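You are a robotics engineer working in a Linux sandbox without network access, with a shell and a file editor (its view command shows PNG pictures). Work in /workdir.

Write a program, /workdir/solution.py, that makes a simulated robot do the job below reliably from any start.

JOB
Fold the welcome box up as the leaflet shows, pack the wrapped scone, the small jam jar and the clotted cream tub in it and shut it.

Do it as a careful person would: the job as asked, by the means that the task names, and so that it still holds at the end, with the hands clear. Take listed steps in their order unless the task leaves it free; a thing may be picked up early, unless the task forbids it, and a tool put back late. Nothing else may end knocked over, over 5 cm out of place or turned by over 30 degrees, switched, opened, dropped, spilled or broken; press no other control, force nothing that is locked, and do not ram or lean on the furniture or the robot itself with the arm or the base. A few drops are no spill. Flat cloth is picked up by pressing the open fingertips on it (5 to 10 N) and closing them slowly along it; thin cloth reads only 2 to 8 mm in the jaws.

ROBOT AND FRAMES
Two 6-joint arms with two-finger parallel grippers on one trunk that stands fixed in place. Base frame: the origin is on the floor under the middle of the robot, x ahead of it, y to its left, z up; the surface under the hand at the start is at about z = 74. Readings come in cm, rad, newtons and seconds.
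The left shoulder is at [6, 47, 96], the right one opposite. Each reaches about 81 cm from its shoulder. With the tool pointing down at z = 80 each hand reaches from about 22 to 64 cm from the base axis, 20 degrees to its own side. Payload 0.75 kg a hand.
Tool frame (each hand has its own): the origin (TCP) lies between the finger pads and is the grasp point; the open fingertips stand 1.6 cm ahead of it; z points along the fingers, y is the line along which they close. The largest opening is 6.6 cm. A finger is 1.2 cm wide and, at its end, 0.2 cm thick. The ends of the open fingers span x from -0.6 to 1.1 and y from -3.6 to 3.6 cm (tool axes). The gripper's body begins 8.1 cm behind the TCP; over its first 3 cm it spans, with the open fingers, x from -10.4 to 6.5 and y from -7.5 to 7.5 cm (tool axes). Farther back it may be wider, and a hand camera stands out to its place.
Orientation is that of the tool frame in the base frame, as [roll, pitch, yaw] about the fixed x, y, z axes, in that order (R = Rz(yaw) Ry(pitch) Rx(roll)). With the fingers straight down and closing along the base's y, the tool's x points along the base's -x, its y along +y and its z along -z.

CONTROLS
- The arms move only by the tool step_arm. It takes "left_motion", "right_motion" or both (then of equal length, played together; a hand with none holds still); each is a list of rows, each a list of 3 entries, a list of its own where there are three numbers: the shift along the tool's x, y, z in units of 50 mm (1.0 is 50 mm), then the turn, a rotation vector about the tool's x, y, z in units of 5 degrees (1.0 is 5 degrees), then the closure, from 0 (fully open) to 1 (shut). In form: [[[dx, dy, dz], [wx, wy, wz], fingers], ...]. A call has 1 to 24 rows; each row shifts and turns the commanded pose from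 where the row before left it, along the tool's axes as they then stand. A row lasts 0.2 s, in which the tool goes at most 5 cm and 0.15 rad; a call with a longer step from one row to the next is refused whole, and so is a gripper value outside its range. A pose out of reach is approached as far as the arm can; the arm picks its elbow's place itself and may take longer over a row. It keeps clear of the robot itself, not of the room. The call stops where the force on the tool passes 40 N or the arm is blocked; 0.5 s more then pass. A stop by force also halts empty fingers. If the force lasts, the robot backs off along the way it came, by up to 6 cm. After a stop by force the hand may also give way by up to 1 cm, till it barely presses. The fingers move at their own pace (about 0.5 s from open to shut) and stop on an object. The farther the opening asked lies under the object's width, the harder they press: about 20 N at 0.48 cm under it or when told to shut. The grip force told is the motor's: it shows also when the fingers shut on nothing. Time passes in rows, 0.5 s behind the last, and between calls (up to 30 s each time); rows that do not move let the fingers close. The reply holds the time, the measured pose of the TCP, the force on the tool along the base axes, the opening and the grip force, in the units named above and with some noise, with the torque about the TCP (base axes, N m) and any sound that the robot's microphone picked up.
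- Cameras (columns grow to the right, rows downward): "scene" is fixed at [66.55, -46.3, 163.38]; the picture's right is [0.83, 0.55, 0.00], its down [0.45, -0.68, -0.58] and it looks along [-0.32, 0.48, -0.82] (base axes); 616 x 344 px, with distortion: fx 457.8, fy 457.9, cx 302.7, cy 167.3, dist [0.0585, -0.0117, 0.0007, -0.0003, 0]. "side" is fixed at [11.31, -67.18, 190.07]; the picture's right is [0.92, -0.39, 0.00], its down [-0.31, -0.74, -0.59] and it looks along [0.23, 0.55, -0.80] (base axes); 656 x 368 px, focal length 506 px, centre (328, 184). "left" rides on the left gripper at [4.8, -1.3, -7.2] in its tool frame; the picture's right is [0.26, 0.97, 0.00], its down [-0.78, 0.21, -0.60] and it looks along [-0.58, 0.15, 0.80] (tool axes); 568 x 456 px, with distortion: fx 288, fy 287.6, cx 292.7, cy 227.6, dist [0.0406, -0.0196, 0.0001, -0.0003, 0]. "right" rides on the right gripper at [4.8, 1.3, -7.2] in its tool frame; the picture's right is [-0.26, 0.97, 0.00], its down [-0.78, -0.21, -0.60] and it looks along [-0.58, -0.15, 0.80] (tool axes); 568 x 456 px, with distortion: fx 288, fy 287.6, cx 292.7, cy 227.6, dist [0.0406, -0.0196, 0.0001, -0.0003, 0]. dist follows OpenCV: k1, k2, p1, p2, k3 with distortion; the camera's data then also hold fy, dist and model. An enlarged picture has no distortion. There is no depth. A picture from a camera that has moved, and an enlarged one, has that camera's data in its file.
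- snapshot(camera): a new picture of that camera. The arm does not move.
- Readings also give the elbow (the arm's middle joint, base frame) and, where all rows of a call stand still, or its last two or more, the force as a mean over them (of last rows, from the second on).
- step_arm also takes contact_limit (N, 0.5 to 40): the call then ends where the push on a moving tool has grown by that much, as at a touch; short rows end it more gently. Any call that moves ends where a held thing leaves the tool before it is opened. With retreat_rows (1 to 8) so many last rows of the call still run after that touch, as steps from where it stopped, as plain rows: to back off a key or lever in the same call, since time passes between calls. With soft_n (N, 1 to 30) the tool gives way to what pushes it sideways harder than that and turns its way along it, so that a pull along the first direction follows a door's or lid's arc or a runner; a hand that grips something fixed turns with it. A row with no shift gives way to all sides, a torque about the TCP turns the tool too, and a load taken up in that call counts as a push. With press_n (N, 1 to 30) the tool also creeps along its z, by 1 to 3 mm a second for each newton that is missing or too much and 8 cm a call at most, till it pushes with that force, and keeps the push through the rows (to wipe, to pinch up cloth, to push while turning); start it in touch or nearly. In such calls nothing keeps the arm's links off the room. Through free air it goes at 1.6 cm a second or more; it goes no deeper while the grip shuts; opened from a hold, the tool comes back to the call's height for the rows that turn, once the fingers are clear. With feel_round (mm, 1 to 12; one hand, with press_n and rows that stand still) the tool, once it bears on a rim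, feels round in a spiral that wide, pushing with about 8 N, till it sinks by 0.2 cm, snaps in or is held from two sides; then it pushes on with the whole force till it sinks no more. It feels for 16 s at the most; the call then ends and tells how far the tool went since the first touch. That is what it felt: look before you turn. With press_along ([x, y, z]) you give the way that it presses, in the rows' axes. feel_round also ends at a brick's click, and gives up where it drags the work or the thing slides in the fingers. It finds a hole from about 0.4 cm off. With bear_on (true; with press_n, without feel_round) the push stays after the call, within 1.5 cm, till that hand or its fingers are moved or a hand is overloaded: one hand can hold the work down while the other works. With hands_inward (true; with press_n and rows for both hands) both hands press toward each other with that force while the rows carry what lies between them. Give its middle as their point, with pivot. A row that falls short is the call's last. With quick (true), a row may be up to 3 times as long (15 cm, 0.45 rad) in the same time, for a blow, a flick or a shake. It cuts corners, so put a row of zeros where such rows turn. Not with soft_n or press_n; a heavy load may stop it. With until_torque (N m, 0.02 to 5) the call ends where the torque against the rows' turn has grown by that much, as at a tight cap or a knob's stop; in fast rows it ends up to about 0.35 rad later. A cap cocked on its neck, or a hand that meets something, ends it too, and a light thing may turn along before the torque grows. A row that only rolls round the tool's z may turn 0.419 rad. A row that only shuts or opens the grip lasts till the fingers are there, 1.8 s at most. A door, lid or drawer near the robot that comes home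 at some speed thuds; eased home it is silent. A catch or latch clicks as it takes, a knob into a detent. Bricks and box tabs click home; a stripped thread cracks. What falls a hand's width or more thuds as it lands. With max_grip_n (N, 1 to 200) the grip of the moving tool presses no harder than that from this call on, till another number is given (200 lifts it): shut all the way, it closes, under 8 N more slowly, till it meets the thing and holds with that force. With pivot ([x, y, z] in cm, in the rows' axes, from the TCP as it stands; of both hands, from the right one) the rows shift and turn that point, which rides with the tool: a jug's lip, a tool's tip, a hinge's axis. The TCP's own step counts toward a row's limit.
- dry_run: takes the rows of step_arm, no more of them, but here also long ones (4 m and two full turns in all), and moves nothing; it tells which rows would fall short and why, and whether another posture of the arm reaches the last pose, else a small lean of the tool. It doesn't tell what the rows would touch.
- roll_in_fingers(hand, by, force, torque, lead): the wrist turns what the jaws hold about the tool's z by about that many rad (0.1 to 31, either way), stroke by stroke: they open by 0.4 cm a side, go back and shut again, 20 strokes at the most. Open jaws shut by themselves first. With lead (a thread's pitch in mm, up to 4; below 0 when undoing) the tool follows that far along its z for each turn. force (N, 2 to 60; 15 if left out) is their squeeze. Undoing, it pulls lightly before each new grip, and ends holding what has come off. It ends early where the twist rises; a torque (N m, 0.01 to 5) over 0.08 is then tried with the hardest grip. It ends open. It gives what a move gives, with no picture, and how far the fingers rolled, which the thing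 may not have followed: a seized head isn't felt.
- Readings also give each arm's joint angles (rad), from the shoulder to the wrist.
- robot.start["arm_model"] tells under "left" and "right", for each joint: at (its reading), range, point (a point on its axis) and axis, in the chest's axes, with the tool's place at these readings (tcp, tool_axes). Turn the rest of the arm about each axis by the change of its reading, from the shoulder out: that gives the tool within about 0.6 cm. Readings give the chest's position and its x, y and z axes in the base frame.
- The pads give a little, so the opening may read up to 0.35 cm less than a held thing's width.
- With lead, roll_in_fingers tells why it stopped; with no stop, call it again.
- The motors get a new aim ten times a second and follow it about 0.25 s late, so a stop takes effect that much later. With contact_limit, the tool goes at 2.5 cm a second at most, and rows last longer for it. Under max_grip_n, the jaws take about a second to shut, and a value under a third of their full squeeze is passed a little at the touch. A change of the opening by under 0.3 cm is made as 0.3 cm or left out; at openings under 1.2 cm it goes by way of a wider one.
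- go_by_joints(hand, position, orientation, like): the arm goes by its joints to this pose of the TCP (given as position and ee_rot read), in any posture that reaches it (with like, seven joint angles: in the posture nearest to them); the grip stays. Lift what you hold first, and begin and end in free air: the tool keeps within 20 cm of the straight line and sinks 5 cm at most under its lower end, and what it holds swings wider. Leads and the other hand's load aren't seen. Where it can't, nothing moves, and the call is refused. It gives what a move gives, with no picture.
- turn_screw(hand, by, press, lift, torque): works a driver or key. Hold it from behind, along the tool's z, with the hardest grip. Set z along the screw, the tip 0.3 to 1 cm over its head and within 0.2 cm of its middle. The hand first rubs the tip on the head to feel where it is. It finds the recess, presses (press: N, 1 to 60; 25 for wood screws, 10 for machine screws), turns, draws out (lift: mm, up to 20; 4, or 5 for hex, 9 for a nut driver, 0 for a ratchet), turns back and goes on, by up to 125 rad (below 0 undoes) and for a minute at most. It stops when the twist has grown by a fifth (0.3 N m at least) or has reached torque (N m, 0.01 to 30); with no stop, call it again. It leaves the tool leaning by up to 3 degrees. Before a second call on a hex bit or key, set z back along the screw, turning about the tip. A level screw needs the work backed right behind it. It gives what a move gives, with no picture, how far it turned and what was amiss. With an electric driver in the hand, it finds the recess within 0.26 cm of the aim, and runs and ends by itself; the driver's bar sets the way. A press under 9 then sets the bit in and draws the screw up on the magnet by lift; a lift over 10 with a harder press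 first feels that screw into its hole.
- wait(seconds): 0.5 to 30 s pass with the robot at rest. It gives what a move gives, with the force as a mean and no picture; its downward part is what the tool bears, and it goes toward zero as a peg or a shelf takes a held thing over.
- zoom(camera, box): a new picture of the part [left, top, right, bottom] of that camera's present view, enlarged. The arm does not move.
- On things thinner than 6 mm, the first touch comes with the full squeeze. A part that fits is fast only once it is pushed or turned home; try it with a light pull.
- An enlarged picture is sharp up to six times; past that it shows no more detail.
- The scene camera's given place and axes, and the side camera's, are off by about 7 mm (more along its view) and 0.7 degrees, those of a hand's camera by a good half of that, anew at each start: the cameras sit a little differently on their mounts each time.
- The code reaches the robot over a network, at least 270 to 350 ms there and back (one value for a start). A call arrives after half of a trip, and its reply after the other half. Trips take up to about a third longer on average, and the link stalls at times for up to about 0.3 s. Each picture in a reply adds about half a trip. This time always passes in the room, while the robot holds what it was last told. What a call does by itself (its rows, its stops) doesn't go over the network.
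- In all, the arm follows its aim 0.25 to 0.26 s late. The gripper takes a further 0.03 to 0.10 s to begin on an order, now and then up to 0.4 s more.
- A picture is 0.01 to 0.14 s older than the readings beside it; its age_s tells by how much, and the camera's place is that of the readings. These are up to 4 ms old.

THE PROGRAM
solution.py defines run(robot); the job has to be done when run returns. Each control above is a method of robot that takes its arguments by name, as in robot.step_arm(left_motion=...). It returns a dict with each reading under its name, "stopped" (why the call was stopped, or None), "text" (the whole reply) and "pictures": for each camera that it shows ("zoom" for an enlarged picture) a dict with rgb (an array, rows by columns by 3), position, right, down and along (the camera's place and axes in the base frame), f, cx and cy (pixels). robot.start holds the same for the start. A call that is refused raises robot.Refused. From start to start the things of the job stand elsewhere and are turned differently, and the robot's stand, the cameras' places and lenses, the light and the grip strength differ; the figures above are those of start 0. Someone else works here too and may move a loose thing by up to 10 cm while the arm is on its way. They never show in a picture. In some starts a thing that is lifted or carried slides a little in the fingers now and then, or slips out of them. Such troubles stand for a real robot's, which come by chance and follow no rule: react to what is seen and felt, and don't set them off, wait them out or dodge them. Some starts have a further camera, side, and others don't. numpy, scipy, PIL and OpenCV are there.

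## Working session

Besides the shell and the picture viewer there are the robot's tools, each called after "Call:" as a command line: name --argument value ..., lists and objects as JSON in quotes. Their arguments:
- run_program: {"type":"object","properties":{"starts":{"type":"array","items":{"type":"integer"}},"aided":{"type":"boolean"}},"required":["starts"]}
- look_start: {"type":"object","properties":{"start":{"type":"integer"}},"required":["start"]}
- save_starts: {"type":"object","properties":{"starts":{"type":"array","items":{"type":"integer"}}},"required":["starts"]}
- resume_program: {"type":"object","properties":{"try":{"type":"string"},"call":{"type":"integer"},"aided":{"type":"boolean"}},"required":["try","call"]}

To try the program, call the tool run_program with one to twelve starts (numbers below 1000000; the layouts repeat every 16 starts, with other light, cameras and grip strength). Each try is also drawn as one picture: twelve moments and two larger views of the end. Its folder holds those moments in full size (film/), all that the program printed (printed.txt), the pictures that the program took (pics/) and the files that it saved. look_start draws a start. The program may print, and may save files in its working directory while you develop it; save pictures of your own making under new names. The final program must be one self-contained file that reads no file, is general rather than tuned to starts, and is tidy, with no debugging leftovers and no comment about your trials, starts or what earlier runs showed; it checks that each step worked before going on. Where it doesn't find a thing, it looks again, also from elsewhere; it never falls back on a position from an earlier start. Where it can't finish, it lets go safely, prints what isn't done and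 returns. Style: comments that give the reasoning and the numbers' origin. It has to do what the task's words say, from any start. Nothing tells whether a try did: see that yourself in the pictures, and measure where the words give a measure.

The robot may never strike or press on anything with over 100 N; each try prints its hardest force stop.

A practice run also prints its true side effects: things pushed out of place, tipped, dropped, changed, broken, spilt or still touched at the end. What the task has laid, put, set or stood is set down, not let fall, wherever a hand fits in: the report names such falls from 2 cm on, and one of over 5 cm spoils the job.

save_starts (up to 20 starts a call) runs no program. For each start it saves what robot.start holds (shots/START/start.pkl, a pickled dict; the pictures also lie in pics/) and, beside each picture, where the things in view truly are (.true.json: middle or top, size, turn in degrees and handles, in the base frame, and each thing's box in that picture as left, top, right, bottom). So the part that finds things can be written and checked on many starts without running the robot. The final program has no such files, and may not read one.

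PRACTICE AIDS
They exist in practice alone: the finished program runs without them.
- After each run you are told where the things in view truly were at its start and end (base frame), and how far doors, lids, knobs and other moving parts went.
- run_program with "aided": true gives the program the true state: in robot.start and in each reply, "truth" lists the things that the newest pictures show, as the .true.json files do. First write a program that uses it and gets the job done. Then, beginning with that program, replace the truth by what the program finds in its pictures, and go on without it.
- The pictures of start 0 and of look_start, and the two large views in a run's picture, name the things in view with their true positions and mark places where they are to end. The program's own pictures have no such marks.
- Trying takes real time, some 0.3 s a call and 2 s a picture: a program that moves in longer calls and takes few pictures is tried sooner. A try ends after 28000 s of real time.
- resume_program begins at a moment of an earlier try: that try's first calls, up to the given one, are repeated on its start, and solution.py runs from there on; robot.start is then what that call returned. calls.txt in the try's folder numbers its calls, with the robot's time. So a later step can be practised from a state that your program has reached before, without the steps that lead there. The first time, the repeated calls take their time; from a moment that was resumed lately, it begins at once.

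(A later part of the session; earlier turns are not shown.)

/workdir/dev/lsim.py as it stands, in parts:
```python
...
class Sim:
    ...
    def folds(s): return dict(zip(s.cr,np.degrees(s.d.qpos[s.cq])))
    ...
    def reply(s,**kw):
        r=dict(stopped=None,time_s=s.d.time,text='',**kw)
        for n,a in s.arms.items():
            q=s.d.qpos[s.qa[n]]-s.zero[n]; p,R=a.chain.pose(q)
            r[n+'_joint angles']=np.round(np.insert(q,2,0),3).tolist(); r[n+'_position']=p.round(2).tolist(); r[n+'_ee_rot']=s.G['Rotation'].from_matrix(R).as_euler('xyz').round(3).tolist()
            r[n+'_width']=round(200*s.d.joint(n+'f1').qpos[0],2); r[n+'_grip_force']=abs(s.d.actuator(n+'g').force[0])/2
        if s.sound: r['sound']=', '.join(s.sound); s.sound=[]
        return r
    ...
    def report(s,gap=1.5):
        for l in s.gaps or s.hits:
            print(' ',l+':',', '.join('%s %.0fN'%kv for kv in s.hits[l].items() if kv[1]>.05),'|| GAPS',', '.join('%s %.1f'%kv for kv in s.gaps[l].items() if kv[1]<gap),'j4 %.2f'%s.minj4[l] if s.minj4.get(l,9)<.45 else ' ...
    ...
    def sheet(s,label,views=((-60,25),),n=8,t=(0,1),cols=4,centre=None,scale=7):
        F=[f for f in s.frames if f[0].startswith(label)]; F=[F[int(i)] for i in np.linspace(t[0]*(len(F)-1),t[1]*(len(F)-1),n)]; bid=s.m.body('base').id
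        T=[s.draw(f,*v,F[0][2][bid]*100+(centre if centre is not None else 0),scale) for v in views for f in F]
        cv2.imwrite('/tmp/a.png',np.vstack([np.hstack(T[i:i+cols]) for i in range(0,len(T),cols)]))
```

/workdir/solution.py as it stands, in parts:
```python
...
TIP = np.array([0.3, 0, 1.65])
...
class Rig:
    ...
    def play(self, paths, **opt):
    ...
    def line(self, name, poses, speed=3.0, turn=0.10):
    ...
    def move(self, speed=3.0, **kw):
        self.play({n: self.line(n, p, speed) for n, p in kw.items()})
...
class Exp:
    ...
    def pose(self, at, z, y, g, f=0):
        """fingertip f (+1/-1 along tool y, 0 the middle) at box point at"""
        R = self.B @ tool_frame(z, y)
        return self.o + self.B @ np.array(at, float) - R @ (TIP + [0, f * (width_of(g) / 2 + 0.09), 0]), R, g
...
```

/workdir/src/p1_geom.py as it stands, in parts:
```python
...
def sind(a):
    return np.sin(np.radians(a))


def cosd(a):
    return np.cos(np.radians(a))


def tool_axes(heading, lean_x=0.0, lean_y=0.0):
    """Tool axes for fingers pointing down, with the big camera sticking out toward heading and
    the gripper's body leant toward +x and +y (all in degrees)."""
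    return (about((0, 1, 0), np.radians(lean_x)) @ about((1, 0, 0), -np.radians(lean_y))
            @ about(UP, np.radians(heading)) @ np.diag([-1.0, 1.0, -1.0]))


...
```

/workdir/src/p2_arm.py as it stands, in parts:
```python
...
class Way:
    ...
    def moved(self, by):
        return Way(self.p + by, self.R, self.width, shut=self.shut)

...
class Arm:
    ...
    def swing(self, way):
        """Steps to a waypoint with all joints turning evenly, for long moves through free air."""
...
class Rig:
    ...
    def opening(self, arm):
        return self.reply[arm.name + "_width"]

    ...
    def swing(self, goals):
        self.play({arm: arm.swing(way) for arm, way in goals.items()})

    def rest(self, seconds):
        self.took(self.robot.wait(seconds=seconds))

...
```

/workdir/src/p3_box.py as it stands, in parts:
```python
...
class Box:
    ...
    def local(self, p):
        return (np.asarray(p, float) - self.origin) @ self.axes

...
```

```bash
cd /workdir; cat src/p2_arm.py; cat src/p3_box.py
```

```text
# ---------------------------------------------------------------- arms

OPEN = 6.6
# The middle of the fingers' ends in the tool frame, and a fingertip's thickness.
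TIP = np.array([0.3, 0.0, 1.65])
TIP_THICK = 0.18
# The joints' stiffness (N cm / rad), and the lag (rad) by which they trail their aim against friction.
STIFFNESS = np.array([6500.0, 10500.0, 18000.0, 1500.0, 4500.0, 1200.0])
FRICTION = np.array([0.0025, 0.017, 0.0077, 0.0025, 0.0033, 0.0025])


class Way:
    """A waypoint: the tool's pose, the opening (cm) and the force (N) to push with."""

    def __init__(self, p, R, width, push=(0, 0, 0), shut=False):
        self.p, self.R, self.width, self.shut = np.array(p, float), R, width, shut
        self.push = np.array(push, float)

    def moved(self, by):
        return Way(self.p + by, self.R, self.width, shut=self.shut)

    def back(self, by):
        return self.moved(-by * self.R[:, 2])


class Arm:
    """One arm: where it is wanted, and the aim that its soft joints need to get there."""

    def __init__(self, name, start):
        self.name = name
        self.side = 1 if name == "left" else -1
        self.chain = Chain(start["arm_model"][name], np.round(start["chest position"]))
        self.zero = np.zeros(6)           # true joint angles less their readings
        self.q = self.chain.q0.copy()     # the readings wanted
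        self.read = self.q.copy()
        self.width, self.closure, self.push = OPEN, 0.0, np.zeros(3)
        self.aim = self.chain.pose(self.q)
        self.loaded = self.q.copy()
        self.sense = np.zeros(6)          # the way each joint last went, -1 to 1
        self.trim = np.zeros((2, 6))      # learnt corrections, for going down and for going up

    def pose(self, q=None):
        return self.chain.pose((self.read if q is None else q) + self.zero)

    def tip(self):
        p, R = self.pose()
        return p + R @ TIP

    def way(self):
        return Way(*self.pose(self.q), self.width, self.push, self.closure == 1 and self.width > 0)

    def solve(self, way, q):
        q, error = self.chain.solve(way.p, way.R, q + self.zero)
        return q - self.zero, error

    def posture(self, way):
        """Joint angles for a pose with the wrist bent the usual way, or None if out of reach."""
        to = way.p - 20 * way.R[:, 2] - self.chain.points[1]
        waist = np.arctan2(-self.side * to[1], to[0])
        for roll in (0.0, 2.0, -2.0):
            seed = np.array([waist * np.sign(self.chain.q0[0]), 0.5, 1.2, 0.0, 1.3, roll])
            q, error = self.solve(way, seed)
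            if error < 0.05 and q[4] > 0:
                return q
        return None

    def row(self, q, closure, push):
        """The step_arm row that brings the joints to q while the fingertips push with that force."""
        p, R, points, axes = self.chain.links(q)
        loaded = q + np.cross(axes, p + R @ TIP - points) @ push / STIFFNESS
        self.sense = np.clip(self.sense + (loaded - self.loaded) / 0.0005, -1, 1)
        # The motors make up for most of the arm's weight. What is left bends each joint in
        # proportion to the weight's lever (cm), which also adds to the shoulder's friction.
        hand = p - 14 * R[:, 2]
        lever = [cross(at - points[j], UP) @ axes[j]
                 for j, at in ((1, hand), (1, points[2]), (2, hand), (5, hand - 9 * R[:, 0]))]
        sag = 1e-3 * np.array([0, 0.24 * lever[0] + 0.2 * lever[1], 0.12 * lever[2], 0, 0, 0.4 * lever[3]])
        friction = FRICTION + np.array([0, 3e-4 * (abs(lever[0]) - 40), 0, 0, 0, 0])
        trim = np.where(self.sense > 0, self.trim[1], self.trim[0])
        p, R = self.chain.pose(loaded + sag + self.sense * friction + trim)
        p0, R0 = self.aim
        shift, turn = R0.T @ (p - p0), to_vector(R0.T @ R)
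        shift *= min(1, 4.95 / (np.linalg.norm(shift) + 1e-9))
        turn *= min(1, 0.148 / (np.linalg.norm(turn) + 1e-9))
        self.aim = (p0 + R0 @ shift, R0 @ from_vector(turn))
        self.q, self.loaded, self.closure, self.push = q, loaded, closure, push
        return [(shift / 5).tolist(), np.degrees(turn / 5).tolist(), float(np.clip(closure, 0, 1))]

    def line(self, ways, speed=3.5):
        """Steps (q, closure, push) along straight lines through the waypoints; speed in cm a row."""
        steps, q, last, closure = [], self.q, self.way(), self.closure
        for way in ways:
            turn = to_vector(last.R.T @ way.R)
            goal = 1.0 if way.shut else 1 - way.width / OPEN
            count = int(np.ceil(max(np.linalg.norm(way.p - last.p) / speed,
                                    np.linalg.norm(turn) / min(0.12, 0.04 + 0.05 * speed),
                                    np.linalg.norm(way.push - last.push) / 4, abs(goal - closure) / 0.35, 1e-3)))
            for f in np.arange(1, count + 1) / count:
                q, error = self.solve(Way(last.p + f * (way.p - last.p), last.R @ from_vector(f * turn), 0), q)
                if error > 0.15:
                    raise Trouble(f"the {self.name} hand cannot reach {np.round(way.p).tolist()}")
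                steps.append((q, closure + f * (goal - closure), last.push + f * (way.push - last.push)))
            last, closure = way, goal
        self.width = last.width
        return steps

    def swing(self, way):
        """Steps to a waypoint with all joints turning evenly, for long moves through free air."""
        q = self.posture(way)
        if q is None:
            raise Trouble(f"the {self.name} hand cannot reach {np.round(way.p).tolist()}")
        poses = [self.chain.pose(self.q + f * (q - self.q)) for f in np.linspace(0, 1, 9)]
        count = int(np.ceil(8 * max(max(np.linalg.norm(b[0] - a[0]) / 4.0,
                                        np.linalg.norm(to_vector(a[1].T @ b[1])) / 0.135)
                                    for a, b in zip(poses, poses[1:])) + 1e-3))
        goal = 1.0 if way.shut else 1 - way.width / OPEN
        self.width = way.width
        return [(self.q + f * (q - self.q), self.closure + f * (goal - self.closure), np.zeros(3))
                for f in np.arange(1, count + 1) / count]


class Stopped(Exception):
    """The robot ended a move early."""


class Rig:
    """Both arms."""

    def __init__(self, robot):
        self.robot, self.reply = robot, robot.start
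        self.left, self.right = Arm("left", robot.start), Arm("right", robot.start)
        self.arms = (self.left, self.right)

    def took(self, reply):
        self.reply = reply
        for arm in self.arms:
            arm.read = np.array(reply[arm.name + "_joint angles"])[Chain.USED]
        return reply

    def opening(self, arm):
        return self.reply[arm.name + "_width"]

    def measured(self, arm):
        """The tool's pose as the robot reads it."""
        return (np.array(self.reply[arm.name + "_position"]),
                Rotation.from_euler("xyz", self.reply[arm.name + "_ee_rot"]).as_matrix())

    def anchor(self, arm):
        """Rows only tell changes, so give the arm a known aim: the pose that it is at."""
        p, R = self.measured(arm)
        self.took(self.robot.go_by_joints(hand=arm.name, position=p.tolist(),
                                          orientation=self.reply[arm.name + "_ee_rot"],
                                          like=self.reply[arm.name + "_joint angles"]))
        self.restart(arm, (p, R))

    @staticmethod
    def restart(arm, aim):
        arm.aim, arm.q, arm.loaded = aim, arm.read.copy(), arm.read.copy()
        arm.push, arm.sense = np.zeros(3), np.zeros(6)

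    def play(self, paths, **options):
        """Plays {arm: steps} together; the shorter path waits at its end."""
        count = max(map(len, paths.values()))
        for first in range(0, count, 24):
            rows = {arm.name + "_motion": [arm.row(*steps[min(k, len(steps) - 1)])
                                           for k in range(first, min(count, first + 24))]
                    for arm, steps in paths.items()}
            reply = self.took(self.robot.step_arm(**rows, **options))
            short = [key for key in reply if "out of reach" in key]
            if reply["stopped"]:
                # After a stop the robot aims at where it is.
                for arm in self.arms:
                    self.restart(arm, self.measured(arm))
                raise Stopped(reply["stopped"])
            if short:
                for arm in paths:
                    self.anchor(arm)
                raise Stopped(f"{short[0]}: {reply[short[0]]}")

    def move(self, arm, *ways, speed=3.5, **options):
        self.play({arm: arm.line(ways, speed)}, **options)

    def swing(self, goals):
        self.play({arm: arm.swing(way) for arm, way in goals.items()})

    def rest(self, seconds):
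        self.took(self.robot.wait(seconds=seconds))

    def settle(self, arm, tolerance=0.06):
        """In free air: corrects the aim of each joint till the readings are as wanted."""
        for _ in range(4):
            if np.linalg.norm(arm.pose(arm.q)[0] - arm.pose()[0]) < tolerance:
                return
            error = arm.q - arm.read
            error[np.abs(error) < 0.0008] = 0
            arm.trim[(arm.sense > 0).astype(int), np.arange(6)] += np.clip(error, -0.008, 0.008)
            arm.sense = np.where(error != 0, np.sign(error), arm.sense)
            self.play({arm: [(arm.q, arm.closure, arm.push)]})

    def squeeze(self, arm, newtons):
        """Shuts the fingers on something with this force and gives their opening."""
        self.play({arm: [(arm.q, 1.0, arm.push)] * 6}, max_grip_n=newtons)
        arm.width = self.opening(arm)
        return arm.width


# ---------------------------------------------------------------- the box

# The box's frame stands on the table under the middle of its base: x across the box, away from
# the robot, y toward the lid. Outlines are those of the flat blank, in cm.
BOARD = 0.3
AXIS_Z = 0.14
SIDE_X, WALL_Y, EAR_Y, WING_X = 8.65, 8.17, 7.82, 8.19
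TOP_Y, INNER_Y, END_Y, LID_Y, FLAP_Y = 13.47, 14.14, 19.12, 13.47, 28.8
SIDE_HEIGHT, WALL_HEIGHT, WING_WIDTH, FLAP_WIDTH = 5.13, 5.3, 4.38, 4.3


def mirrored(half):
    return half + [(-x, y) for x, y in half[::-1]]


def make_panels():
    """name: (parent, outline, a point of the crease, the direction from the crease into the panel)"""
    panels = {
        "base": (None, mirrored([(SIDE_X, -WALL_Y), (SIDE_X, WALL_Y)]), None, None),
        "front": ("base", mirrored([(8.66, -TOP_Y), (8.66, -WALL_Y)]), (0, -WALL_Y), (0, -1)),
        "top": ("front", mirrored([(8.28, -INNER_Y), (8.28, -TOP_Y)]), (0, -TOP_Y), (0, -1)),
        "inner": ("top", mirrored([(7.95, -END_Y), (8.25, -INNER_Y)]), (0, -INNER_Y), (0, -1)),
        "back": ("base", mirrored([(8.55, WALL_Y), (8.55, LID_Y)]), (0, WALL_Y), (0, 1)),
        "lid": ("back", mirrored([(WING_X, LID_Y), (WING_X, FLAP_Y)]), (0, LID_Y), (0, 1)),
        "flap": ("lid", mirrored([(7.68, FLAP_Y), (6.5, 33.1)]), (0, FLAP_Y), (0, 1)),
    }
    wing = [(WING_X, 14.0), (8.95, 14.2), (9.86, 14.77), (10.79, 15.78), (11.69, 17.17), (12.56, 18.9),
            (12.56, 26.25), (WING_X, 27.95)]
    side = [(SIDE_X, -EAR_Y), (13.78, -EAR_Y), (13.78, EAR_Y), (SIDE_X, EAR_Y)]
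    ear = [(8.9, EAR_Y), (13.59, EAR_Y), (13.59, 11.71), (12.56, 13.73), (8.9, 13.73)]
    for s, name in ((-1, "near"), (1, "far")):
        panels[name + " side"] = ("base", [(s * x, y) for x, y in side[::s]], (s * SIDE_X, 0), (s, 0))
        panels[name + " wing"] = ("lid", [(s * x, y) for x, y in wing[::s]], (s * WING_X, 0), (s, 0))
        for e, end in ((-1, "front"), (1, "back")):
            panels[f"{name} {end} ear"] = (name + " side", [(s * x, e * y) for x, y in ear[::s * e]],
                                           (0, e * EAR_Y), (0, e))
    return panels


PANELS = make_panels()
NEAR_FAR = {-1: "near", 1: "far"}
FRONT_BACK = {-1: "front", 1: "back"}


class Box:
    """Where the box stands and how far each crease is folded (degrees)."""

    def __init__(self, x, y, yaw, folds=None):
        self.origin, self.yaw = np.array([x, y, TABLE]), yaw
        self.axes = about(UP, np.radians(yaw))
        self.folds = dict.fromkeys(PANELS, 0.0) | (folds or {})

    def but(self, **folds):
        return Box(*self.origin[:2], self.yaw, self.folds | folds)

    def point(self, at):
        return self.origin + np.asarray(at, float) @ self.axes.T

    def local(self, p):
        return (np.asarray(p, float) - self.origin) @ self.axes

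    def placing(self, name):
        """(R, t) that carry the panel from the flat blank to its place in the box's frame."""
        parent, _, crease, out = PANELS[name]
        if parent is None:
            return np.eye(3), np.zeros(3)
        R, t = self.placing(parent)
        turn, pivot = about((out[1], -out[0], 0), np.radians(self.folds[name])), np.array([*crease, AXIS_Z])
        return R @ turn, t + R @ (pivot - turn @ pivot)

    def on(self, name, flat):
        """Points given on the flat blank, in the box's frame."""
        R, t = self.placing(name)
        return np.asarray(flat, float) @ R.T + t

    def way(self, at, axes, width, finger=0, push=(0, 0, 0), shut=False):
        """A waypoint in the box's frame. At `at` is the middle of the fingertips or, with finger
        +1 or -1, the inner edge of the fingertip on that side of the tool's y."""
        R = self.axes @ axes
        p = self.point(at) - R @ (TIP + (0, finger * width / 2, 0))
        return Way(p, R, width, self.axes @ np.array(push, float), shut)
```

View /workdir/start0/pics/000_scene.png

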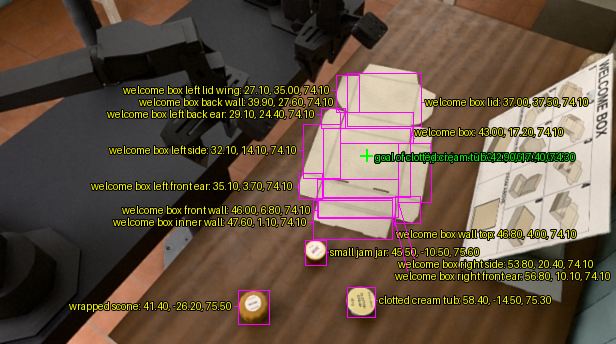

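```bash
cd /workdir; cat dev/arm1.py | head -150; cat dev/mk.sh; cat dev/cam.py; ls runs | tail -5; ls runs/022*; cat shots/5/pics/*scene*.true.json | head -c 2500
```

```text
FRIC = np.array([.002, .016, .008, .0045, .0045, .004])
TIP = np.array([0.3, 0, 1.65])
def tool_frame(z, y):
    z = unit(z); y = unit(np.asarray(y, float) - z * np.dot(y, z))
    return np.array([np.cross(y, z), y, z]).T
class Hand:
    def __init__(self, name, start):
        self.name = name
        self.ch = Chain(start['arm_model'][name], np.array([0, 0, 96.]))
        self.off = np.zeros(6)
        self.q = self.ch.q0.copy(); self.qm = self.q.copy(); self.qc = self.q.copy()
        self.cmd = self.ch.fk(self.q); self.grip = 0.; self.lead = np.zeros(6); self.bias = np.zeros(6)
    def fk(self, q): return self.ch.fk(q + self.off)
    def ik(self, p, R, q):
        q, e = self.ch.ik(p, R, q + self.off); return q - self.off, e
    def row(self, qc, grip):
        p, R = self.ch.fk(qc); p0, R0 = self.cmd
        d = R0.T @ (p - p0); w = logr(R0.T @ R)
        d *= min(1, 4.9 / (np.linalg.norm(d) + 1e-9)); w *= min(1, 0.147 / (np.linalg.norm(w) + 1e-9))
        self.cmd = (p0 + R0 @ d, R0 @ rotv(w)); self.qc = qc
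        return [list(d / 5), list(w / np.radians(5)), float(grip)]
class Rig:
    def __init__(self, robot):
        self.robot = robot; self.r = robot.start
        self.h = {n: Hand(n, robot.start) for n in ('left', 'right')}
    def play(self, paths, **opt):
        n = max(len(p) for p in paths.values()); rows = {}
        for name, path in paths.items():
            h = self.h[name]; rows[name] = []
            for k in range(n):
                q, g = path[min(k, len(path) - 1)]
                h.lead = np.clip(h.lead + 2.0 * (q - h.q), -FRIC, FRIC); h.q = q; h.grip = g
                rows[name].append(h.row(q + h.lead + h.bias, g))
        for i in range(0, n, 24):
            self.took(self.robot.step_arm(**{k + '_motion': v[i:i + 24] for k, v in rows.items()}, **opt))
            extra = {k: v for k, v in self.r.items() if k not in self.robot.start and 'mean force' not in k and 'allow a turn' not in k and 'stops so far' not in k}
            if self.r['stopped'] or extra: print('NOTE', self.r['stopped'], extra)
    def took(self, r):
        self.r = r
        for n, h in self.h.items(): h.qm = np.array(r[n + '_joint angles'])[J6]
    def line(self, name, poses, speed=3.0, turn=0.10):
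        h = self.h[name]; q = h.q; p0, R0 = h.fk(q); g0 = h.grip; out = []; worst = 0
        for p, R, g in poses:
            w = logr(R0.T @ R); n = int(max(np.linalg.norm(p - p0) / speed, np.linalg.norm(w) / turn) + 0.999) or 1
            for i in range(1, n + 1):
                q, e = h.ik(p0 + (p - p0) * i / n, R0 @ rotv(w * i / n), q); worst = max(worst, e)
                out.append((q, g0 + (g - g0) * i / n))
            p0, R0, g0 = p, R, g
        if worst > 0.1: print('IK short', name, np.round(p, 1), round(worst, 2))
        return out
    def settle(self, *names, n=3, tol=0.06):
        for _ in range(n):
            todo = {}
            for name in names:
                h = self.h[name]; e = h.q - h.qm
                if np.linalg.norm(h.fk(h.q)[0] - h.fk(h.qm)[0]) < tol: continue
                d = np.where(np.abs(e) > 0.0008, np.sign(e), 0)
                new = np.where(d != 0, d * FRIC, h.lead)
                h.bias += np.where(new * h.lead > 0.5 * FRIC**2, e, 0); h.lead = new
                todo[name] = [(h.q, h.grip)]
            if not todo: break
            self.play(todo)
    def grip(self, name, g, rows=4, **opt):
        self.play({name: [(self.h[name].q, g)] * rows}, **opt)
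    def move(self, speed=3.0, **kw):
        self.play({n: self.line(n, p, speed) for n, p in kw.items()})
def width_of(g): return 6.6 * (1 - g)
class Exp:
    """experiments in the box frame with the truth"""
    def __init__(self, robot):
        self.robot = robot; self.rig = Rig(robot); self.th = {}
        self.rig.h['left'].off = np.radians([.58,.55,-.01,-1.97,-.62,-.9]); self.rig.h['right'].off = np.radians([-1.13,.52,-.6,1.6,1.73,-4.96])
        self.upd(); self.frame()
    def upd(self):
        for t in self.rig.r.get('truth', []): self.th[t['name'].replace('welcome box ', '')] = t
    def frame(self):
        b = self.th['welcome box']; a = np.radians(b['yaw'])
        now = {t['name'].replace('welcome box ', ''): t for t in self.rig.r['truth']}; s = 0
        for k, loc in (('left side', -8.65), ('right side', 8.65), ('front wall', -8.17j), ('back wall', 8.17j)):
            if k in now: s += (complex(*now[k]['pivot'][:2]) - complex(*b['centre'][:2])) * np.conj(loc)
        if abs(s) > 200: a = (a + np.angle(s)) / 2
        self.o = np.array([*b['centre'][:2], 74.]); self.B = rotv([0, 0, a])
    def pose(self, at, z, y, g, f=0):
        """fingertip f (+1/-1 along tool y, 0 the middle) at box point at"""
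        R = self.B @ tool_frame(z, y)
        return self.o + self.B @ np.array(at, float) - R @ (TIP + [0, f * (width_of(g) / 2 + 0.09), 0]), R, g
    def tip(self, name, f=0):
        h = self.rig.h[name]; p, R = h.fk(h.qm)
        return self.B.T @ (p + R @ (TIP + [0, f * (self.rig.r[name + '_width'] / 2 + 0.09), 0]) - self.o)
    def say(self, tag, name=None, f=0):
        self.upd(); b = self.th['welcome box']
        s = ' '.join('%s=%.1f' % (''.join(w[0] for w in k.split()) if k != 'lid' else k, t['now']) for k, t in sorted(self.th.items()) if abs(t.get('now', 0)) > 0.25)
        t = '' if name is None else 'tip%s F%s' % (np.round(self.tip(name, f), 2).tolist(), np.round(self.B.T @ self.rig.r[name + '_wrist_force']).astype(int).tolist())
        print(tag, t, 'box', np.round(self.B.T @ (np.array(b['centre']) - self.o), 1).tolist(), b['yaw'], b['tilt'], s, self.rig.r.get('sound', ''))
#!/bin/bash
# usage: dev/mk.sh < body
cd /workdir; cat dev/kin.py dev/cam.py dev/arm1.py > solution.py; cat >> solution.py; python3 -m py_compile solution.py
import cv2
class Cam:
    def __init__(self, pic):
        self.rgb = pic.get('rgb')
        self.p = np.array(pic['position'], float)
        u, _, vt = np.linalg.svd(np.array([pic['right'], pic['down'], pic['along']], float).T)
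        self.R = u @ vt
        self.fx = pic['f']; self.fy = pic.get('fy', pic['f']); self.cx = pic['cx']; self.cy = pic['cy']
        self.dist = np.array(pic.get('dist', np.zeros(5)), float)
    def project(self, P):
        c = (np.asarray(P, float) - self.p) @ self.R
        z = np.maximum(c[..., 2], 1e-3)
        x = c[..., 0] / z; y = c[..., 1] / z
        r2 = np.minimum(x*x + y*y, 2.5); k1, k2, p1, p2, k3 = self.dist
        k = 1 + r2*(k1 + r2*(k2 + r2*k3))
        return np.stack([self.fx*(x*k + 2*p1*x*y + p2*(r2 + 2*x*x)) + self.cx,
                         self.fy*(y*k + p1*(r2 + 2*y*y) + 2*p2*x*y) + self.cy], -1)
    def rays(self, uv):
        K = np.array([[self.fx, 0, self.cx], [0, self.fy, self.cy], [0, 0, 1.]])
        xy = cv2.undistortPoints(np.asarray(uv, float).reshape(-1, 1, 2), K, self.dist).reshape(-1, 2)
        return np.c_[xy, np.ones(len(xy))] @ self.R.T
    def on_plane(self, uv, z):
        d = self.rays(uv)
        return self.p + d * ((z - self.p[2]) / d[:, 2])[:, None]
019_start5
020_start5
021_start5
022_start13
022_start5
runs/022_start13:
calls.txt
film
film.png
log.pkl
pics
printed.txt
solution.py

runs/022_start5:
calls.txt
film
film.png
log.pkl
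pics
printed.txt
solution.py
{"time_s": 0.0, "things": [{"name": "welcome box", "centre": [44.8, 3.0, 74.1], "size": [17.3, 16.3, 0.3], "yaw": -6.0, "tilt": 0, "foot_top_z": [74.0, 74.3], "box": [261, 168, 341, 218]}, {"name": "wrapped scone", "centre": [61.6, -16.2, 75.5], "size": [5.6, 5.6, 3.1], "yaw": 135.0, "tilt": 0, "foot_top_z": [74.0, 77.1], "box": [264, 134, 282, 149]}, {"name": "welcome box inside", "top": [44.8, 3.2, 74.3], "size": [14.6, 12.6], "yaw": -6.0}, {"name": "small jam jar", "centre": [44.7, -21.6, 75.6], "size": [4.3, 4.3, 3.2], "yaw": 63.0, "tilt": 0, "foot_top_z": [74.0, 77.2], "box": [322, 134, 335, 149]}, {"name": "clotted cream tub", "centre": [38.3, -30.2, 75.3], "size": [5.4, 5.4, 2.6], "yaw": -17.0, "tilt": 0, "foot_top_z": [74.0, 76.6], "box": [346, 125, 363, 139]}, {"name": "welcome box left side", "centre": [33.6, 4.3, 74.1], "moves": "turns", "axis": [0.11, 0.99, 0.0], "pivot": [36.2, 4.0, 74.1], "now": -0.0, "shut_open": [90.0, 0.0], "box": [318, 184, 358, 224]}, {"name": "welcome box left back ear", "centre": [34.8, 15.0, 74.1], "handles": [[36.1, 17.1, 74.1]], "moves": "turns", "axis": [0.99, -0.11, 0.0], "pivot": [34.4, 12.0, 74.1], "now": 0.0, "shut_open": [90.0, 0.0], "box": [309, 218, 336, 238]}, {"name": "welcome box back wall", "centre": [46.0, 13.8, 74.1], "moves": "turns", "axis": [0.99, -0.11, 0.0], "pivot": [45.7, 11.1, 74.1], "now": -0.0, "shut_open": [90.0, 0.0], "box": [250, 199, 317, 231]}, {"name": "welcome box left front ear", "centre": [32.4, -6.4, 74.1], "handles": [[33.2, -8.8, 74.1]], "moves": "turns", "axis": [-0.99, 0.11, 0.0], "pivot": [32.7, -3.5, 74.1], "now": -0.0, "shut_open": [90.0, 0.0], "box": [341, 173, 362, 189]}, {"name": "welcome box front wall", "centre": [43.6, -7.7, 74.1], "moves": "turns", "axis":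 [-0.99, 0.11, 0.0], "pivot": [43.9, -5.1, 74.1], "now": -0.0, "shut_open": [90.0, 0.0], "box": [288, 158, 349, 183]}, {"name": "welcome box inner wall", "centre": [43.0, -13.6, 74.1], "handles": [[42.8, -15.4, 74.1]], "moves": "turns", "axis": [-0.99, 0.11, 0.0], "pivot": [43.3, -11.0, 74.1], "now": -0.0, "shut_open": [90.0, 0.0], "box": [298, 149, 353, 171]}, {"name": "welcome box left lid wing", "centre": [37.0, 25.5, 74.1], "handles": [[35.5, 26.9, 74.1]], "moves": "turns", "axis": [0.11, 0.99, 0.0], "pivot": [39.0, 24.9, 74.1], "now": 0.0, "shut_open": [90.0, 0.0], "box": [280, 232, 313, 273]}, {"name": "welcome box wall top", "centre": [43.3, -10.7, 74.1], "moves": "turns", "axis": [-0.99, 0.11, 0.0], "pivot": [
```

```bash
cd /workdir; python3 - <<'E'
import json,glob
for s in range(16):
    T={}
    for f in glob.glob(f'shots/{s}/pics/*.true.json'):
        for t in json.load(open(f))['things']: T[t['name']]=t
    b=T['welcome box']
    print(s,b['centre'][:2],b['yaw'],[(n.split()[-1],T[n]['centre'][:2]) for n in T if not n.startswith('welcome')])
E
cat dev/an_top.py | head -40
```

```text
0 [43.0, 17.2] 16.0 [('scone', [41.4, -26.2]), ('jar', [45.5, -10.5]), ('tub', [58.4, -14.5])]
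1 [36.4, 11.7] -16.0 [('scone', [51.1, -14.9]), ('jar', [60.1, 5.5]), ('tub', [30.2, -15.6])]
2 [28.7, 6.4] -5.0 [('scone', [40.0, -20.4]), ('jar', [48.3, -20.1]), ('tub', [42.8, -34.6])]
3 [45.2, 22.0] 17.0 [('scone', [57.6, -10.6]), ('jar', [47.7, -9.0]), ('tub', [38.4, -25.6])]
4 [41.1, 24.1] 16.0 [('scone', [30.9, -1.5]), ('jar', [62.6, 9.2]), ('tub', [43.9, -12.1])]
5 [44.8, 3.0] -6.0 [('scone', [61.6, -16.2]), ('jar', [44.7, -21.6]), ('tub', [38.3, -30.2])]
6 [45.4, 17.6] 19.0 [('scone', [32.2, -7.6]), ('jar', [50.2, -4.5]), ('tub', [46.9, -15.6])]
7 [38.1, 24.6] 26.0 [('scone', [43.4, -4.2]), ('jar', [30.4, -10.7]), ('tub', [50.9, -16.0]), ('leaflet', [66.2, 24.4])]
8 [47.9, 19.6] -6.0 [('scone', [53.0, -8.5]), ('jar', [37.6, -7.3]), ('tub', [34.0, -17.1])]
9 [40.3, 12.2] -1.0 [('scone', [34.9, -14.4]), ('jar', [50.1, -16.2]), ('tub', [28.6, -24.7])]
10 [46.8, 7.2] 12.0 [('scone', [45.0, -20.7]), ('jar', [34.2, -26.5]), ('tub', [65.6, -10.0])]
11 [48.2, 15.4] -5.0 [('scone', [31.4, -21.9]), ('jar', [45.1, -15.9]), ('tub', [63.1, -25.2])]
12 [38.6, 21.2] 4.0 [('scone', [41.2, -9.7]), ('jar', [53.9, -17.1]), ('tub', [28.3, -16.8])]
13 [36.5, 9.6] 8.0 [('scone', [56.1, -11.2]), ('jar', [37.9, -16.4]), ('tub', [36.8, -26.2])]
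14 [45.4, 21.7] 17.0 [('scone', [50.4, -3.2]), ('jar', [29.7, 8.1]), ('tub', [44.1, -12.8])]
15 [47.4, 28.8] 17.0 [('scone', [50.6, -2.9]), ('jar', [34.4, -7.2]), ('tub', [59.3, 3.1])]
import pickle,sys,numpy as np
exec(open('dev/kin.py').read()); exec(open('dev/cam.py').read())
sys.path.insert(0,'dev'); from mont import mont
def top(pic,z,S=2.2):
    c=Cam(pic); Y,X=np.meshgrid(np.arange(70,-60,-1/S),np.arange(100,-5,-1/S))
    uv=c.project(np.stack([X,Y,0*X+z],-1)).astype(np.float32); im=cv2.remap(c.rgb,uv[...,0],uv[...,1],cv2.INTER_LINEAR)
    im=(255*(im/255.)**0.7).astype(np.uint8)
    for x in range(0,100,10):
        for y in range(-50,70,10): im[int((100-x)*S),int((70-y)*S)]=(255,0,0) if y==0 or x==20 else (0,255,0); im[int((100-x)*S)-1,int((70-y)*S)]=(255,0,0) if y==0 or x==20 else (0,255,0)
    return im
if __name__=='__main__':
    ims=[top(pickle.load(open(f'shots/{s}/start.pkl','rb'))['pictures']['scene'],74) for s in range(16)]
    mont(ims,4,286)
    for s,cam,pts in ((0,'side',[(50,115),(185,100),(305,365)]),(9,'scene',[(28,75),(143,57),(277,272)]),(12,'scene',[(10,160),(150,100),(307,340)])):
        c=Cam(pickle.load(open(f'shots/{s}/start.pkl','rb'))['pictures'][cam])
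        for z in (81,83.3): print(s,z,np.round(c.on_plane(pts,z),1).tolist())
```

```bash
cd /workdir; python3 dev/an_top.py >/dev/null
```

```text
(no output)
```

View /tmp/a.png

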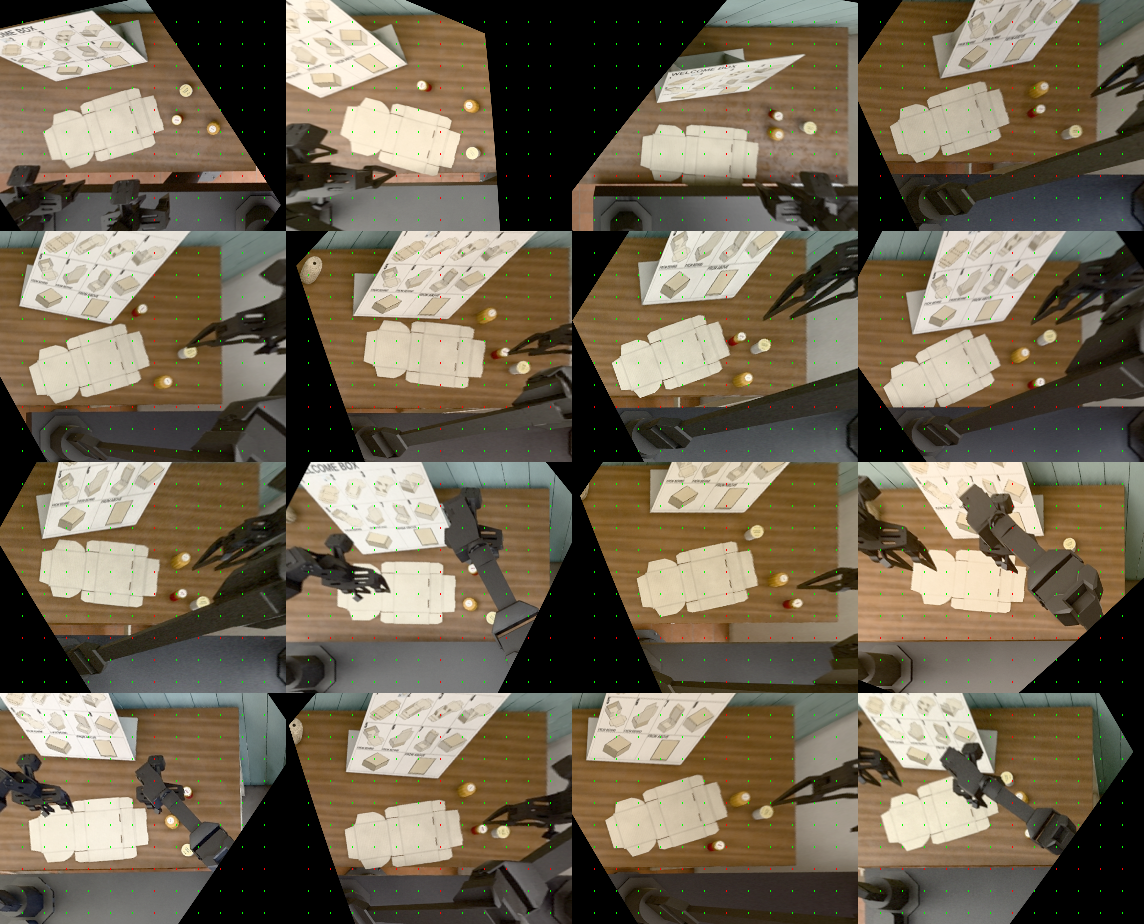

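```bash
cd /workdir; cat > dev/real.py <<'E'


# ---------------------------------------------------------------- dev only
import pickle, base64
OFFSETS = {5: ([.58, .55, -.01, -1.97, -.62, -.9], [-1.13, .52, -.6, 1.6, 1.73, -4.96]),
           13: ([.47, .49, -.48, -1.7, .25, -1.92], [.14, -.42, .34, -.07, -.44, 1.75])}
NAMES = {'left side': 'near side', 'right side': 'far side', 'front wall': 'front', 'wall top': 'top', 'inner wall': 'inner',
         'back wall': 'back', 'lid': 'lid', 'lid flap': 'flap', 'left lid wing': 'near wing', 'right lid wing': 'far wing',
         'left front ear': 'near front ear', 'left back ear': 'near back ear', 'right front ear': 'far front ear', 'right back ear': 'far back ear'}
SHORT = {v: ''.join(w[0] for w in v.split()) if ' ' in v else v for v in NAMES.values()}


class Counted:
    def __init__(self, robot, n=0):
        self._r, self.n, self.start, self.Refused, self.truth, self.fresh = robot, n, robot.start, robot.Refused, {}, set()
        self.note(robot.start)

    def note(self, r):
        if 'truth' in r:
            self.fresh = set()
            for t in r['truth']:
                k = t['name'].replace('welcome box ', ''); k = NAMES.get(k, k)
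                self.truth[k] = t; self.fresh.add(k)
        if r.get('sound'): print('   SOUND', r['sound'])
        if r.get('stopped'): print('   STOP', r['stopped'])

    def __getattr__(self, name):
        f = getattr(self._r, name)
        def call(**kw):
            self.n += 1
            r = f(**kw); self.note(r); return r
        return call


def true_box(robot):
    if hasattr(robot._r, 'folds'): return robot._r.box()
    T = robot.truth; b = T['welcome box']; a = np.radians(b['yaw']); s = 0; w = 0
    for k, loc in (('near side', -8.65), ('far side', 8.65), ('front', -8.17j), ('back', 8.17j)):
        if k in robot.fresh: s += (complex(*T[k]['pivot'][:2]) - complex(*b['centre'][:2])) * np.conj(loc)
    if abs(s) > 200: a = (a + np.angle(s)) / 2
    return Box(*b['centre'][:2], np.degrees(a), {k: T[k]['now'] for k in SHORT if k in T})


def say(job, tag, arm=None, finger=0):
    robot = job.rig.robot; b = true_box(robot); t = ''
    if arm is not None:
        p, R = arm.pose(); F = job.rig.reply.get(arm.name + '_wrist_force', [0, 0, 0])
        t = 'tip%s F%s w%.2f' % (np.round(b.local(p + R @ (TIP + [0, finger * job.rig.opening(arm) / 2, 0])), 2).tolist(), np.round(F @ b.axes).astype(int).tolist(), job.rig.opening(arm))
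    sim = hasattr(robot._r, 'folds')
    print(tag, t, 'box(%.1f %.1f %.1f %s)' % (*b.origin[:2], b.yaw, '' if sim else 't%s' % robot.truth['welcome box']['tilt']),
          ' '.join('%s%s%.0f' % (SHORT[k], '=' if sim or k in robot.fresh else '~', v) for k, v in b.folds.items() if abs(v) > 0.6))


def mark(job, tag):
    robot = job.rig.robot
    if hasattr(robot._r, 'folds'):
        robot._r.label = tag; return
    job.rig.robot = None
    blob = pickle.dumps((robot.n, robot.truth, to_plain(job)))
    job.rig.robot = robot
    open('state_%s.pkl' % tag, 'wb').write(blob)
    print('[%s call %d t=%.0f]' % (tag, robot.n, job.rig.reply['time_s']))


def to_plain(x, memo=None):
    memo = {} if memo is None else memo
    if type(x).__name__ in globals() and isinstance(globals()[type(x).__name__], type) and hasattr(x, '__dict__') and not isinstance(x, Rotation):
        if id(x) in memo: return ('@ref', id(x))
        memo[id(x)] = 1
        return ('@obj', id(x), type(x).__name__, to_plain(x.__dict__, memo))
    if isinstance(x, dict): return {k: to_plain(v, memo) for k, v in x.items() if k not in ('pictures', 'rgb', 'truth')}
    if isinstance(x, (list, tuple)): return type(x)(to_plain(v, memo) for v in x)
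    return x


def from_plain(x, memo=None):
    memo = {} if memo is None else memo
    if isinstance(x, tuple) and x and isinstance(x[0], str) and x[0] == '@ref': return memo[x[1]]
    if isinstance(x, tuple) and x and isinstance(x[0], str) and x[0] == '@obj':
        o = memo[x[1]] = object.__new__(globals()[x[2]]); o.__dict__.update(from_plain(x[3], memo)); return o
    if isinstance(x, dict): return {k: from_plain(v, memo) for k, v in x.items()}
    if isinstance(x, (list, tuple)): return type(x)(from_plain(v, memo) for v in x)
    return x


def begin(robot, start=5):
    if STATE:
        n, truth, plain = pickle.loads(base64.b64decode(STATE)); job = from_plain(plain)
        job.rig.robot = Counted(robot, n); job.rig.robot.truth = truth | job.rig.robot.truth
        return job
    job = Job(Counted(robot))
    if not hasattr(robot, 'folds') and start in OFFSETS:
        job.rig.left.zero, job.rig.right.zero = np.radians(OFFSETS[start])
    return job


def true_look(job, *a, **k):
    job.box = true_box(job.rig.robot)
    return job.box
E
cat > dev/build.py <<'E'
"""usage: build.py body.py [try_dir tag]  -> solution.py (dev)"""
import sys,glob,base64,pickle,os
os.chdir('/workdir')
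def source(body,state=''):
    s=''.join(open(f).read() for f in sorted(glob.glob('src/p[1-8]*.py')))
    return s+open('dev/real.py').read()+'\nSTATE = %r\n'%state+open(body).read()
if __name__=='__main__':
    state=''
    if len(sys.argv)>2:
        d=glob.glob('runs/'+sys.argv[2]+'*')[0]; blob=open(f'{d}/state_{sys.argv[3]}.pkl','rb').read(); state=base64.b64encode(blob).decode()
        print('resume',os.path.basename(d),'call',pickle.loads(blob)[0])
    s=source(sys.argv[1],state); compile(s,'solution.py','exec'); open('solution.py','w').write(s)
E
cat > src/p5_job.py <<'E'


# ---------------------------------------------------------------- the job

HOLD_N = 14.0
# A crease's stiffness (N cm / rad for each cm of its length). Held at an angle, it comes to
# rest at KEEP times that angle less SLACK degrees, within some seconds.
CREASE, KEEP, SLACK = 1.92, 0.623, 4.3


def spring(angle, length):
    """The torque (N cm) that holds a crease at this angle a moment after it got there."""
    return CREASE * length * np.radians(0.5 * angle + SLACK)


def corner(axes):
    """How far the lower corner of a fingertip, 1 cm wide, lies under its middle."""
    return UP * 0.5 * abs(axes[2, 0])


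class Job:
    def __init__(self, robot):
        self.rig = Rig(robot)
        self.left, self.right = self.rig.arms
        self.box = None

    # ------------------------------------------------------------ holding the card down

    def bring(self, goals, height=9.0):
        """Takes the hands to their waypoints, over everything that stands on the table."""
        def raised(way):
            return way.moved(UP * max(0, TABLE + height - (way.p + way.R @ TIP)[2]))
        self.rig.play({arm: arm.line([raised(arm.way())]) for arm in goals})
        self.rig.swing({arm: raised(way) for arm, way in goals.items()})
        self.rig.play({arm: arm.line([way]) for arm, way in goals.items()})

    def holding(self, box, at, axes, width=OPEN, newtons=0.0):
        return box.way(np.array([*at, BOARD]) + corner(axes), axes, width, push=-UP * newtons)

    def press(self, arm, at, axes, width=OPEN):
        self.rig.move(arm, self.holding(self.box, at, axes, width), self.holding(self.box, at, axes, width, HOLD_N),
                      speed=0.8)

    def release(self, arm, by=2.0):
        way = arm.way()
        self.rig.move(arm, way.moved(0), way.moved(UP * by))

    def drag(self, arm, at, axes, goal):
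        ways = [self.holding(Box(*(self.box.origin + f * (goal.origin - self.box.origin))[:2],
                                 self.box.yaw + f * (goal.yaw - self.box.yaw)), at, axes, OPEN, 6.0)
                for f in np.linspace(0, 1, 5)]
        self.rig.move(arm, ways[0].moved(0), *ways, speed=1.0)

    # ------------------------------------------------------------ folding a flat panel up

    def edge_ways(self, panel, edge, axes, angle, length):
        """Waypoints that take a panel off the table by the friction of a fingertip on its edge."""
        _, _, crease, out = PANELS[panel]
        out = np.array([*out, 0.0])
        finger, radius = np.sign(axes[:, 1] @ out), (np.array(edge) - crease) @ out[:2]
        low = corner(axes)

        def way(at, push=(0, 0, 0)):
            return self.box.way(at + low, axes, OPEN, finger, push)

        flat = np.array([*edge, 0.0])
        come = [way(flat + 0.8 * out + 2 * UP), way(flat + 0.8 * out), way(flat + 0.8 * out, -2 * UP),
                way(flat, -2 * UP - 2 * out), way(flat, -UP - 6 * out)]
        lift = []
        for a in np.linspace(0, angle, 11)[1:]:
            along, across = cosd(a) * out + sind(a) * UP, cosd(a) * UP - sind(a) * out
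            lift.append(way(self.box.but(**{panel: a}).on(panel, flat), across * spring(a, length) / radius - 5 * along))
        return come, lift

    def sweep_ways(self, panel, edge, axes, start, end, length):
        """Waypoints that fold a raised panel with the inner face of an open finger, 1 cm beyond its edge."""
        _, _, crease, out = PANELS[panel]
        out = np.array([*out, 0.0])
        finger, radius = np.sign(axes[:, 1] @ out), (np.array(edge) - crease) @ out[:2]
        slope = np.degrees(np.arctan2(-axes[:, 2] @ out, -axes[2, 2])) + 4
        flat, ways = np.array([*edge, 0.0]), []
        for a in np.linspace(start, end, int((end - start) / 7) + 2):
            along, across = cosd(a) * out + sind(a) * UP, cosd(a) * UP - sind(a) * out
            b = min(a, 90 - slope) + (90 - slope - a) * (a < 90 - slope) if a < 90 - slope else a
            at = self.box.but(**{panel: a}).on(panel, flat) - 1.1 * (cosd(b) * out + sind(b) * UP)
            at[2] = max(at[2], 0.25 + corner(axes)[2])
            torque = spring(a, length) * min(1, (a - start) / 25)
            ways.append(self.box.way(at, axes, OPEN, finger, across * torque / (radius - 0.6) - 2 * along * (a < 70)))
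        return [ways[0].moved(self.box.axes @ out * 1.5)] + ways
E
cat > /tmp/b1.py <<'E'
def run(robot):
    j = begin(robot); rig = j.rig; L, R = rig.arms
    true_look(j); say(j, 'start'); mark(j, 'drag')
    ax = tool_axes(90, 0, 10)
    j.bring({L: j.holding(j.box, (0, 4), ax).moved(2 * UP)})
    j.drag(L, (0, 4), ax, Box(38, 4, 0)); say(j, 'dragged', L); j.release(L); true_look(j); say(j, 'released', L)
    for s in (-1, 1):
        name = NEAR_FAR[s] + ' side'; mark(j, NEAR_FAR[s])
        hx = tool_axes(90, 0, 33); sx = tool_axes(-90, 7 * s, -22); edge = (13.78 * s, -2.5); f = np.sign(sx[0, 1] * s)
        come, lift = j.edge_ways(name, edge, sx, 36, 15.6)
        j.bring({L: j.holding(j.box, (-2 * s, 2), hx).moved(2 * UP), R: come[0]})
        j.press(L, (-2 * s, 2), hx); say(j, 'held', L)
        rig.move(R, *come[1:3], speed=0.6); say(j, 'down', R, f)
        rig.move(R, *come[3:], speed=0.4); say(j, 'in', R, f)
        for k in range(0, 10, 2):
            rig.move(R, *lift[k:k + 2], speed=0.5); say(j, 'lift', R, f)
        rig.rest(2); say(j, 'rest', R, f)
        w = j.sweep_ways(name, edge, sx, 16, 138, 15.6)
        rig.move(R, lift[-1].moved(j.box.axes[:, 0] * s * 2), w[0], speed=1.0); say(j, 'under', R, f)
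        for k in range(1, len(w), 5):
            rig.move(R, *w[k:k + 5], speed=1.0); say(j, 'sweep', R, f)
        rig.rest(5); say(j, 'rest', R, f)
        rig.move(R, *[x.moved(0) for x in w[:8:-3]], w[9].moved(UP * 3), speed=2.0)
        j.release(L); true_look(j); say(j, 'done')
    mark(j, 'end')
E
cat > dev/try.py <<'E'
import sys; sys.path.insert(0,'/workdir/dev')
import build, lsim, numpy as np, time
def go(body,film=True,**kw):
    G={}; exec(compile(build.source(body),'sol','exec'),G); kw.setdefault('box',(44.8,3,-6))
    s=lsim.Sim(G,**kw); s.film=film; t=time.time()
    try: G['run'](s)
    except G['Trouble'] as e: print('TROUBLE',e)
    print('sim %.0f s real %.0f s'%(s.d.time,time.time()-t)); return s
E
mv dev/try.py dev/go.py; python3 -c "
import sys; sys.path.insert(0,'dev')
from go import *
s=go('/tmp/b1.py'); s.report(); s.sheet('near',views=((-90,15),(-150,30)),n=8)"
```

```text
start  box(44.8 3.0 -5.9 ) front=1 ns=1 nw=1 nfe=1 fbe=1
dragged tip[-6.35, 4.79, 0.47] F[0, 0, 0] w6.59 box(44.4 3.2 -5.1 ) front=1 back=-1 lid=1 ns=-1 fw=1
released tip[-6.81, 4.16, 2.54] F[0, 0, 0] w6.60 box(44.4 3.2 -5.1 ) front=1
held tip[1.95, 3.01, 0.53] F[0, 0, 0] w6.57 box(44.4 3.1 -5.1 ) front=1
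down tip[-14.74, -2.34, 0.22] F[0, 0, 0] w6.60 box(44.4 3.0 -5.1 ) front=1
in tip[-13.78, -2.37, 0.21] F[0, 0, 0] w6.64 box(44.4 3.0 -5.0 ) front=1
lift tip[-13.77, -2.35, 0.78] F[0, 0, 0] w6.63 box(44.4 3.0 -4.9 ) front=1 ns=6
lift tip[-13.7, -2.36, 1.34] F[0, 0, 0] w6.63 box(44.4 3.0 -4.9 ) front=1 back=-1 lid=1 ns=11
lift tip[-10.62, -3.2, 2.33] F[0, 0, 0] w6.60 box(44.4 3.0 -4.9 ) front=1 back=-1 lid=1 ns=1
lift tip[-10.64, -3.01, 2.82] F[0, 0, 0] w6.60 box(44.4 2.9 -4.8 ) front=1 ns=1 fw=1
lift tip[-10.31, -3.04, 3.22] F[0, 0, 0] w6.60 box(44.4 2.9 -4.6 ) front=1 ns=1
rest tip[-10.33, -3.01, 3.22] F[0, 0, 0] w6.60 box(44.5 2.9 -4.5 ) front=1 ns=1 fw=1
under tip[-15.3, -1.87, 0.34] F[0, 0, 0] w6.60 box(44.5 2.8 -4.2 ) front=1 flap=1 ns=1 fw=1
sweep tip[-10.38, -2.37, 3.15] F[0, 0, 0] w6.60 box(44.6 2.7 -4.2 ) front=1 back=-1 lid=1 flap=1 ns=1 fw=1
sweep tip[-7.27, -2.51, 4.83] F[0, 0, 0] w6.60 box(44.6 2.7 -4.0 ) front=1 back=-1 lid=1 flap=1 ns=1
sweep tip[-4.53, -3.55, 3.4] F[0, 0, 0] w6.60 box(44.6 2.6 -3.9 ) front=1 flap=1 ns=1
sweep tip[-3.85, -4.12, 0.81] F[0, 0, 0] w6.60 box(44.7 2.5 -3.8 ) front=1 back=-1 lid=1 flap=1 ns=1
rest tip[-3.86, -4.09, 0.81] F[0, 0, 0] w6.60 box(44.7 2.5 -3.6 ) front=1 back=-1 lid=1 flap=2 ns=1 fw=1
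done  box(44.7 2.4 -3.4 ) front=1 back=-1 lid=1 flap=2 ns=1
TROUBLE the right hand cannot reach [56.0, -2.0, 84.0]
sim 33 s real 7 s
  drag: base | left finger1 24N, left finger1 | near side 16N || GAPS  
  near: base | left finger1 39N, base | left finger-1 65N, right finger-1 | table 21N, near side | right finger-1 9N || GAPS leaflet | left rail 1.0 j4 0.45
  far:  || GAPS  
```

```bash
cd /workdir; sed -i 's/at, axes, OPEN, 6.0)/at, axes, OPEN, 12.0)/' src/p5_job.py; python3 dev/build.py /tmp/b1.py
```

```text
(no output)
```

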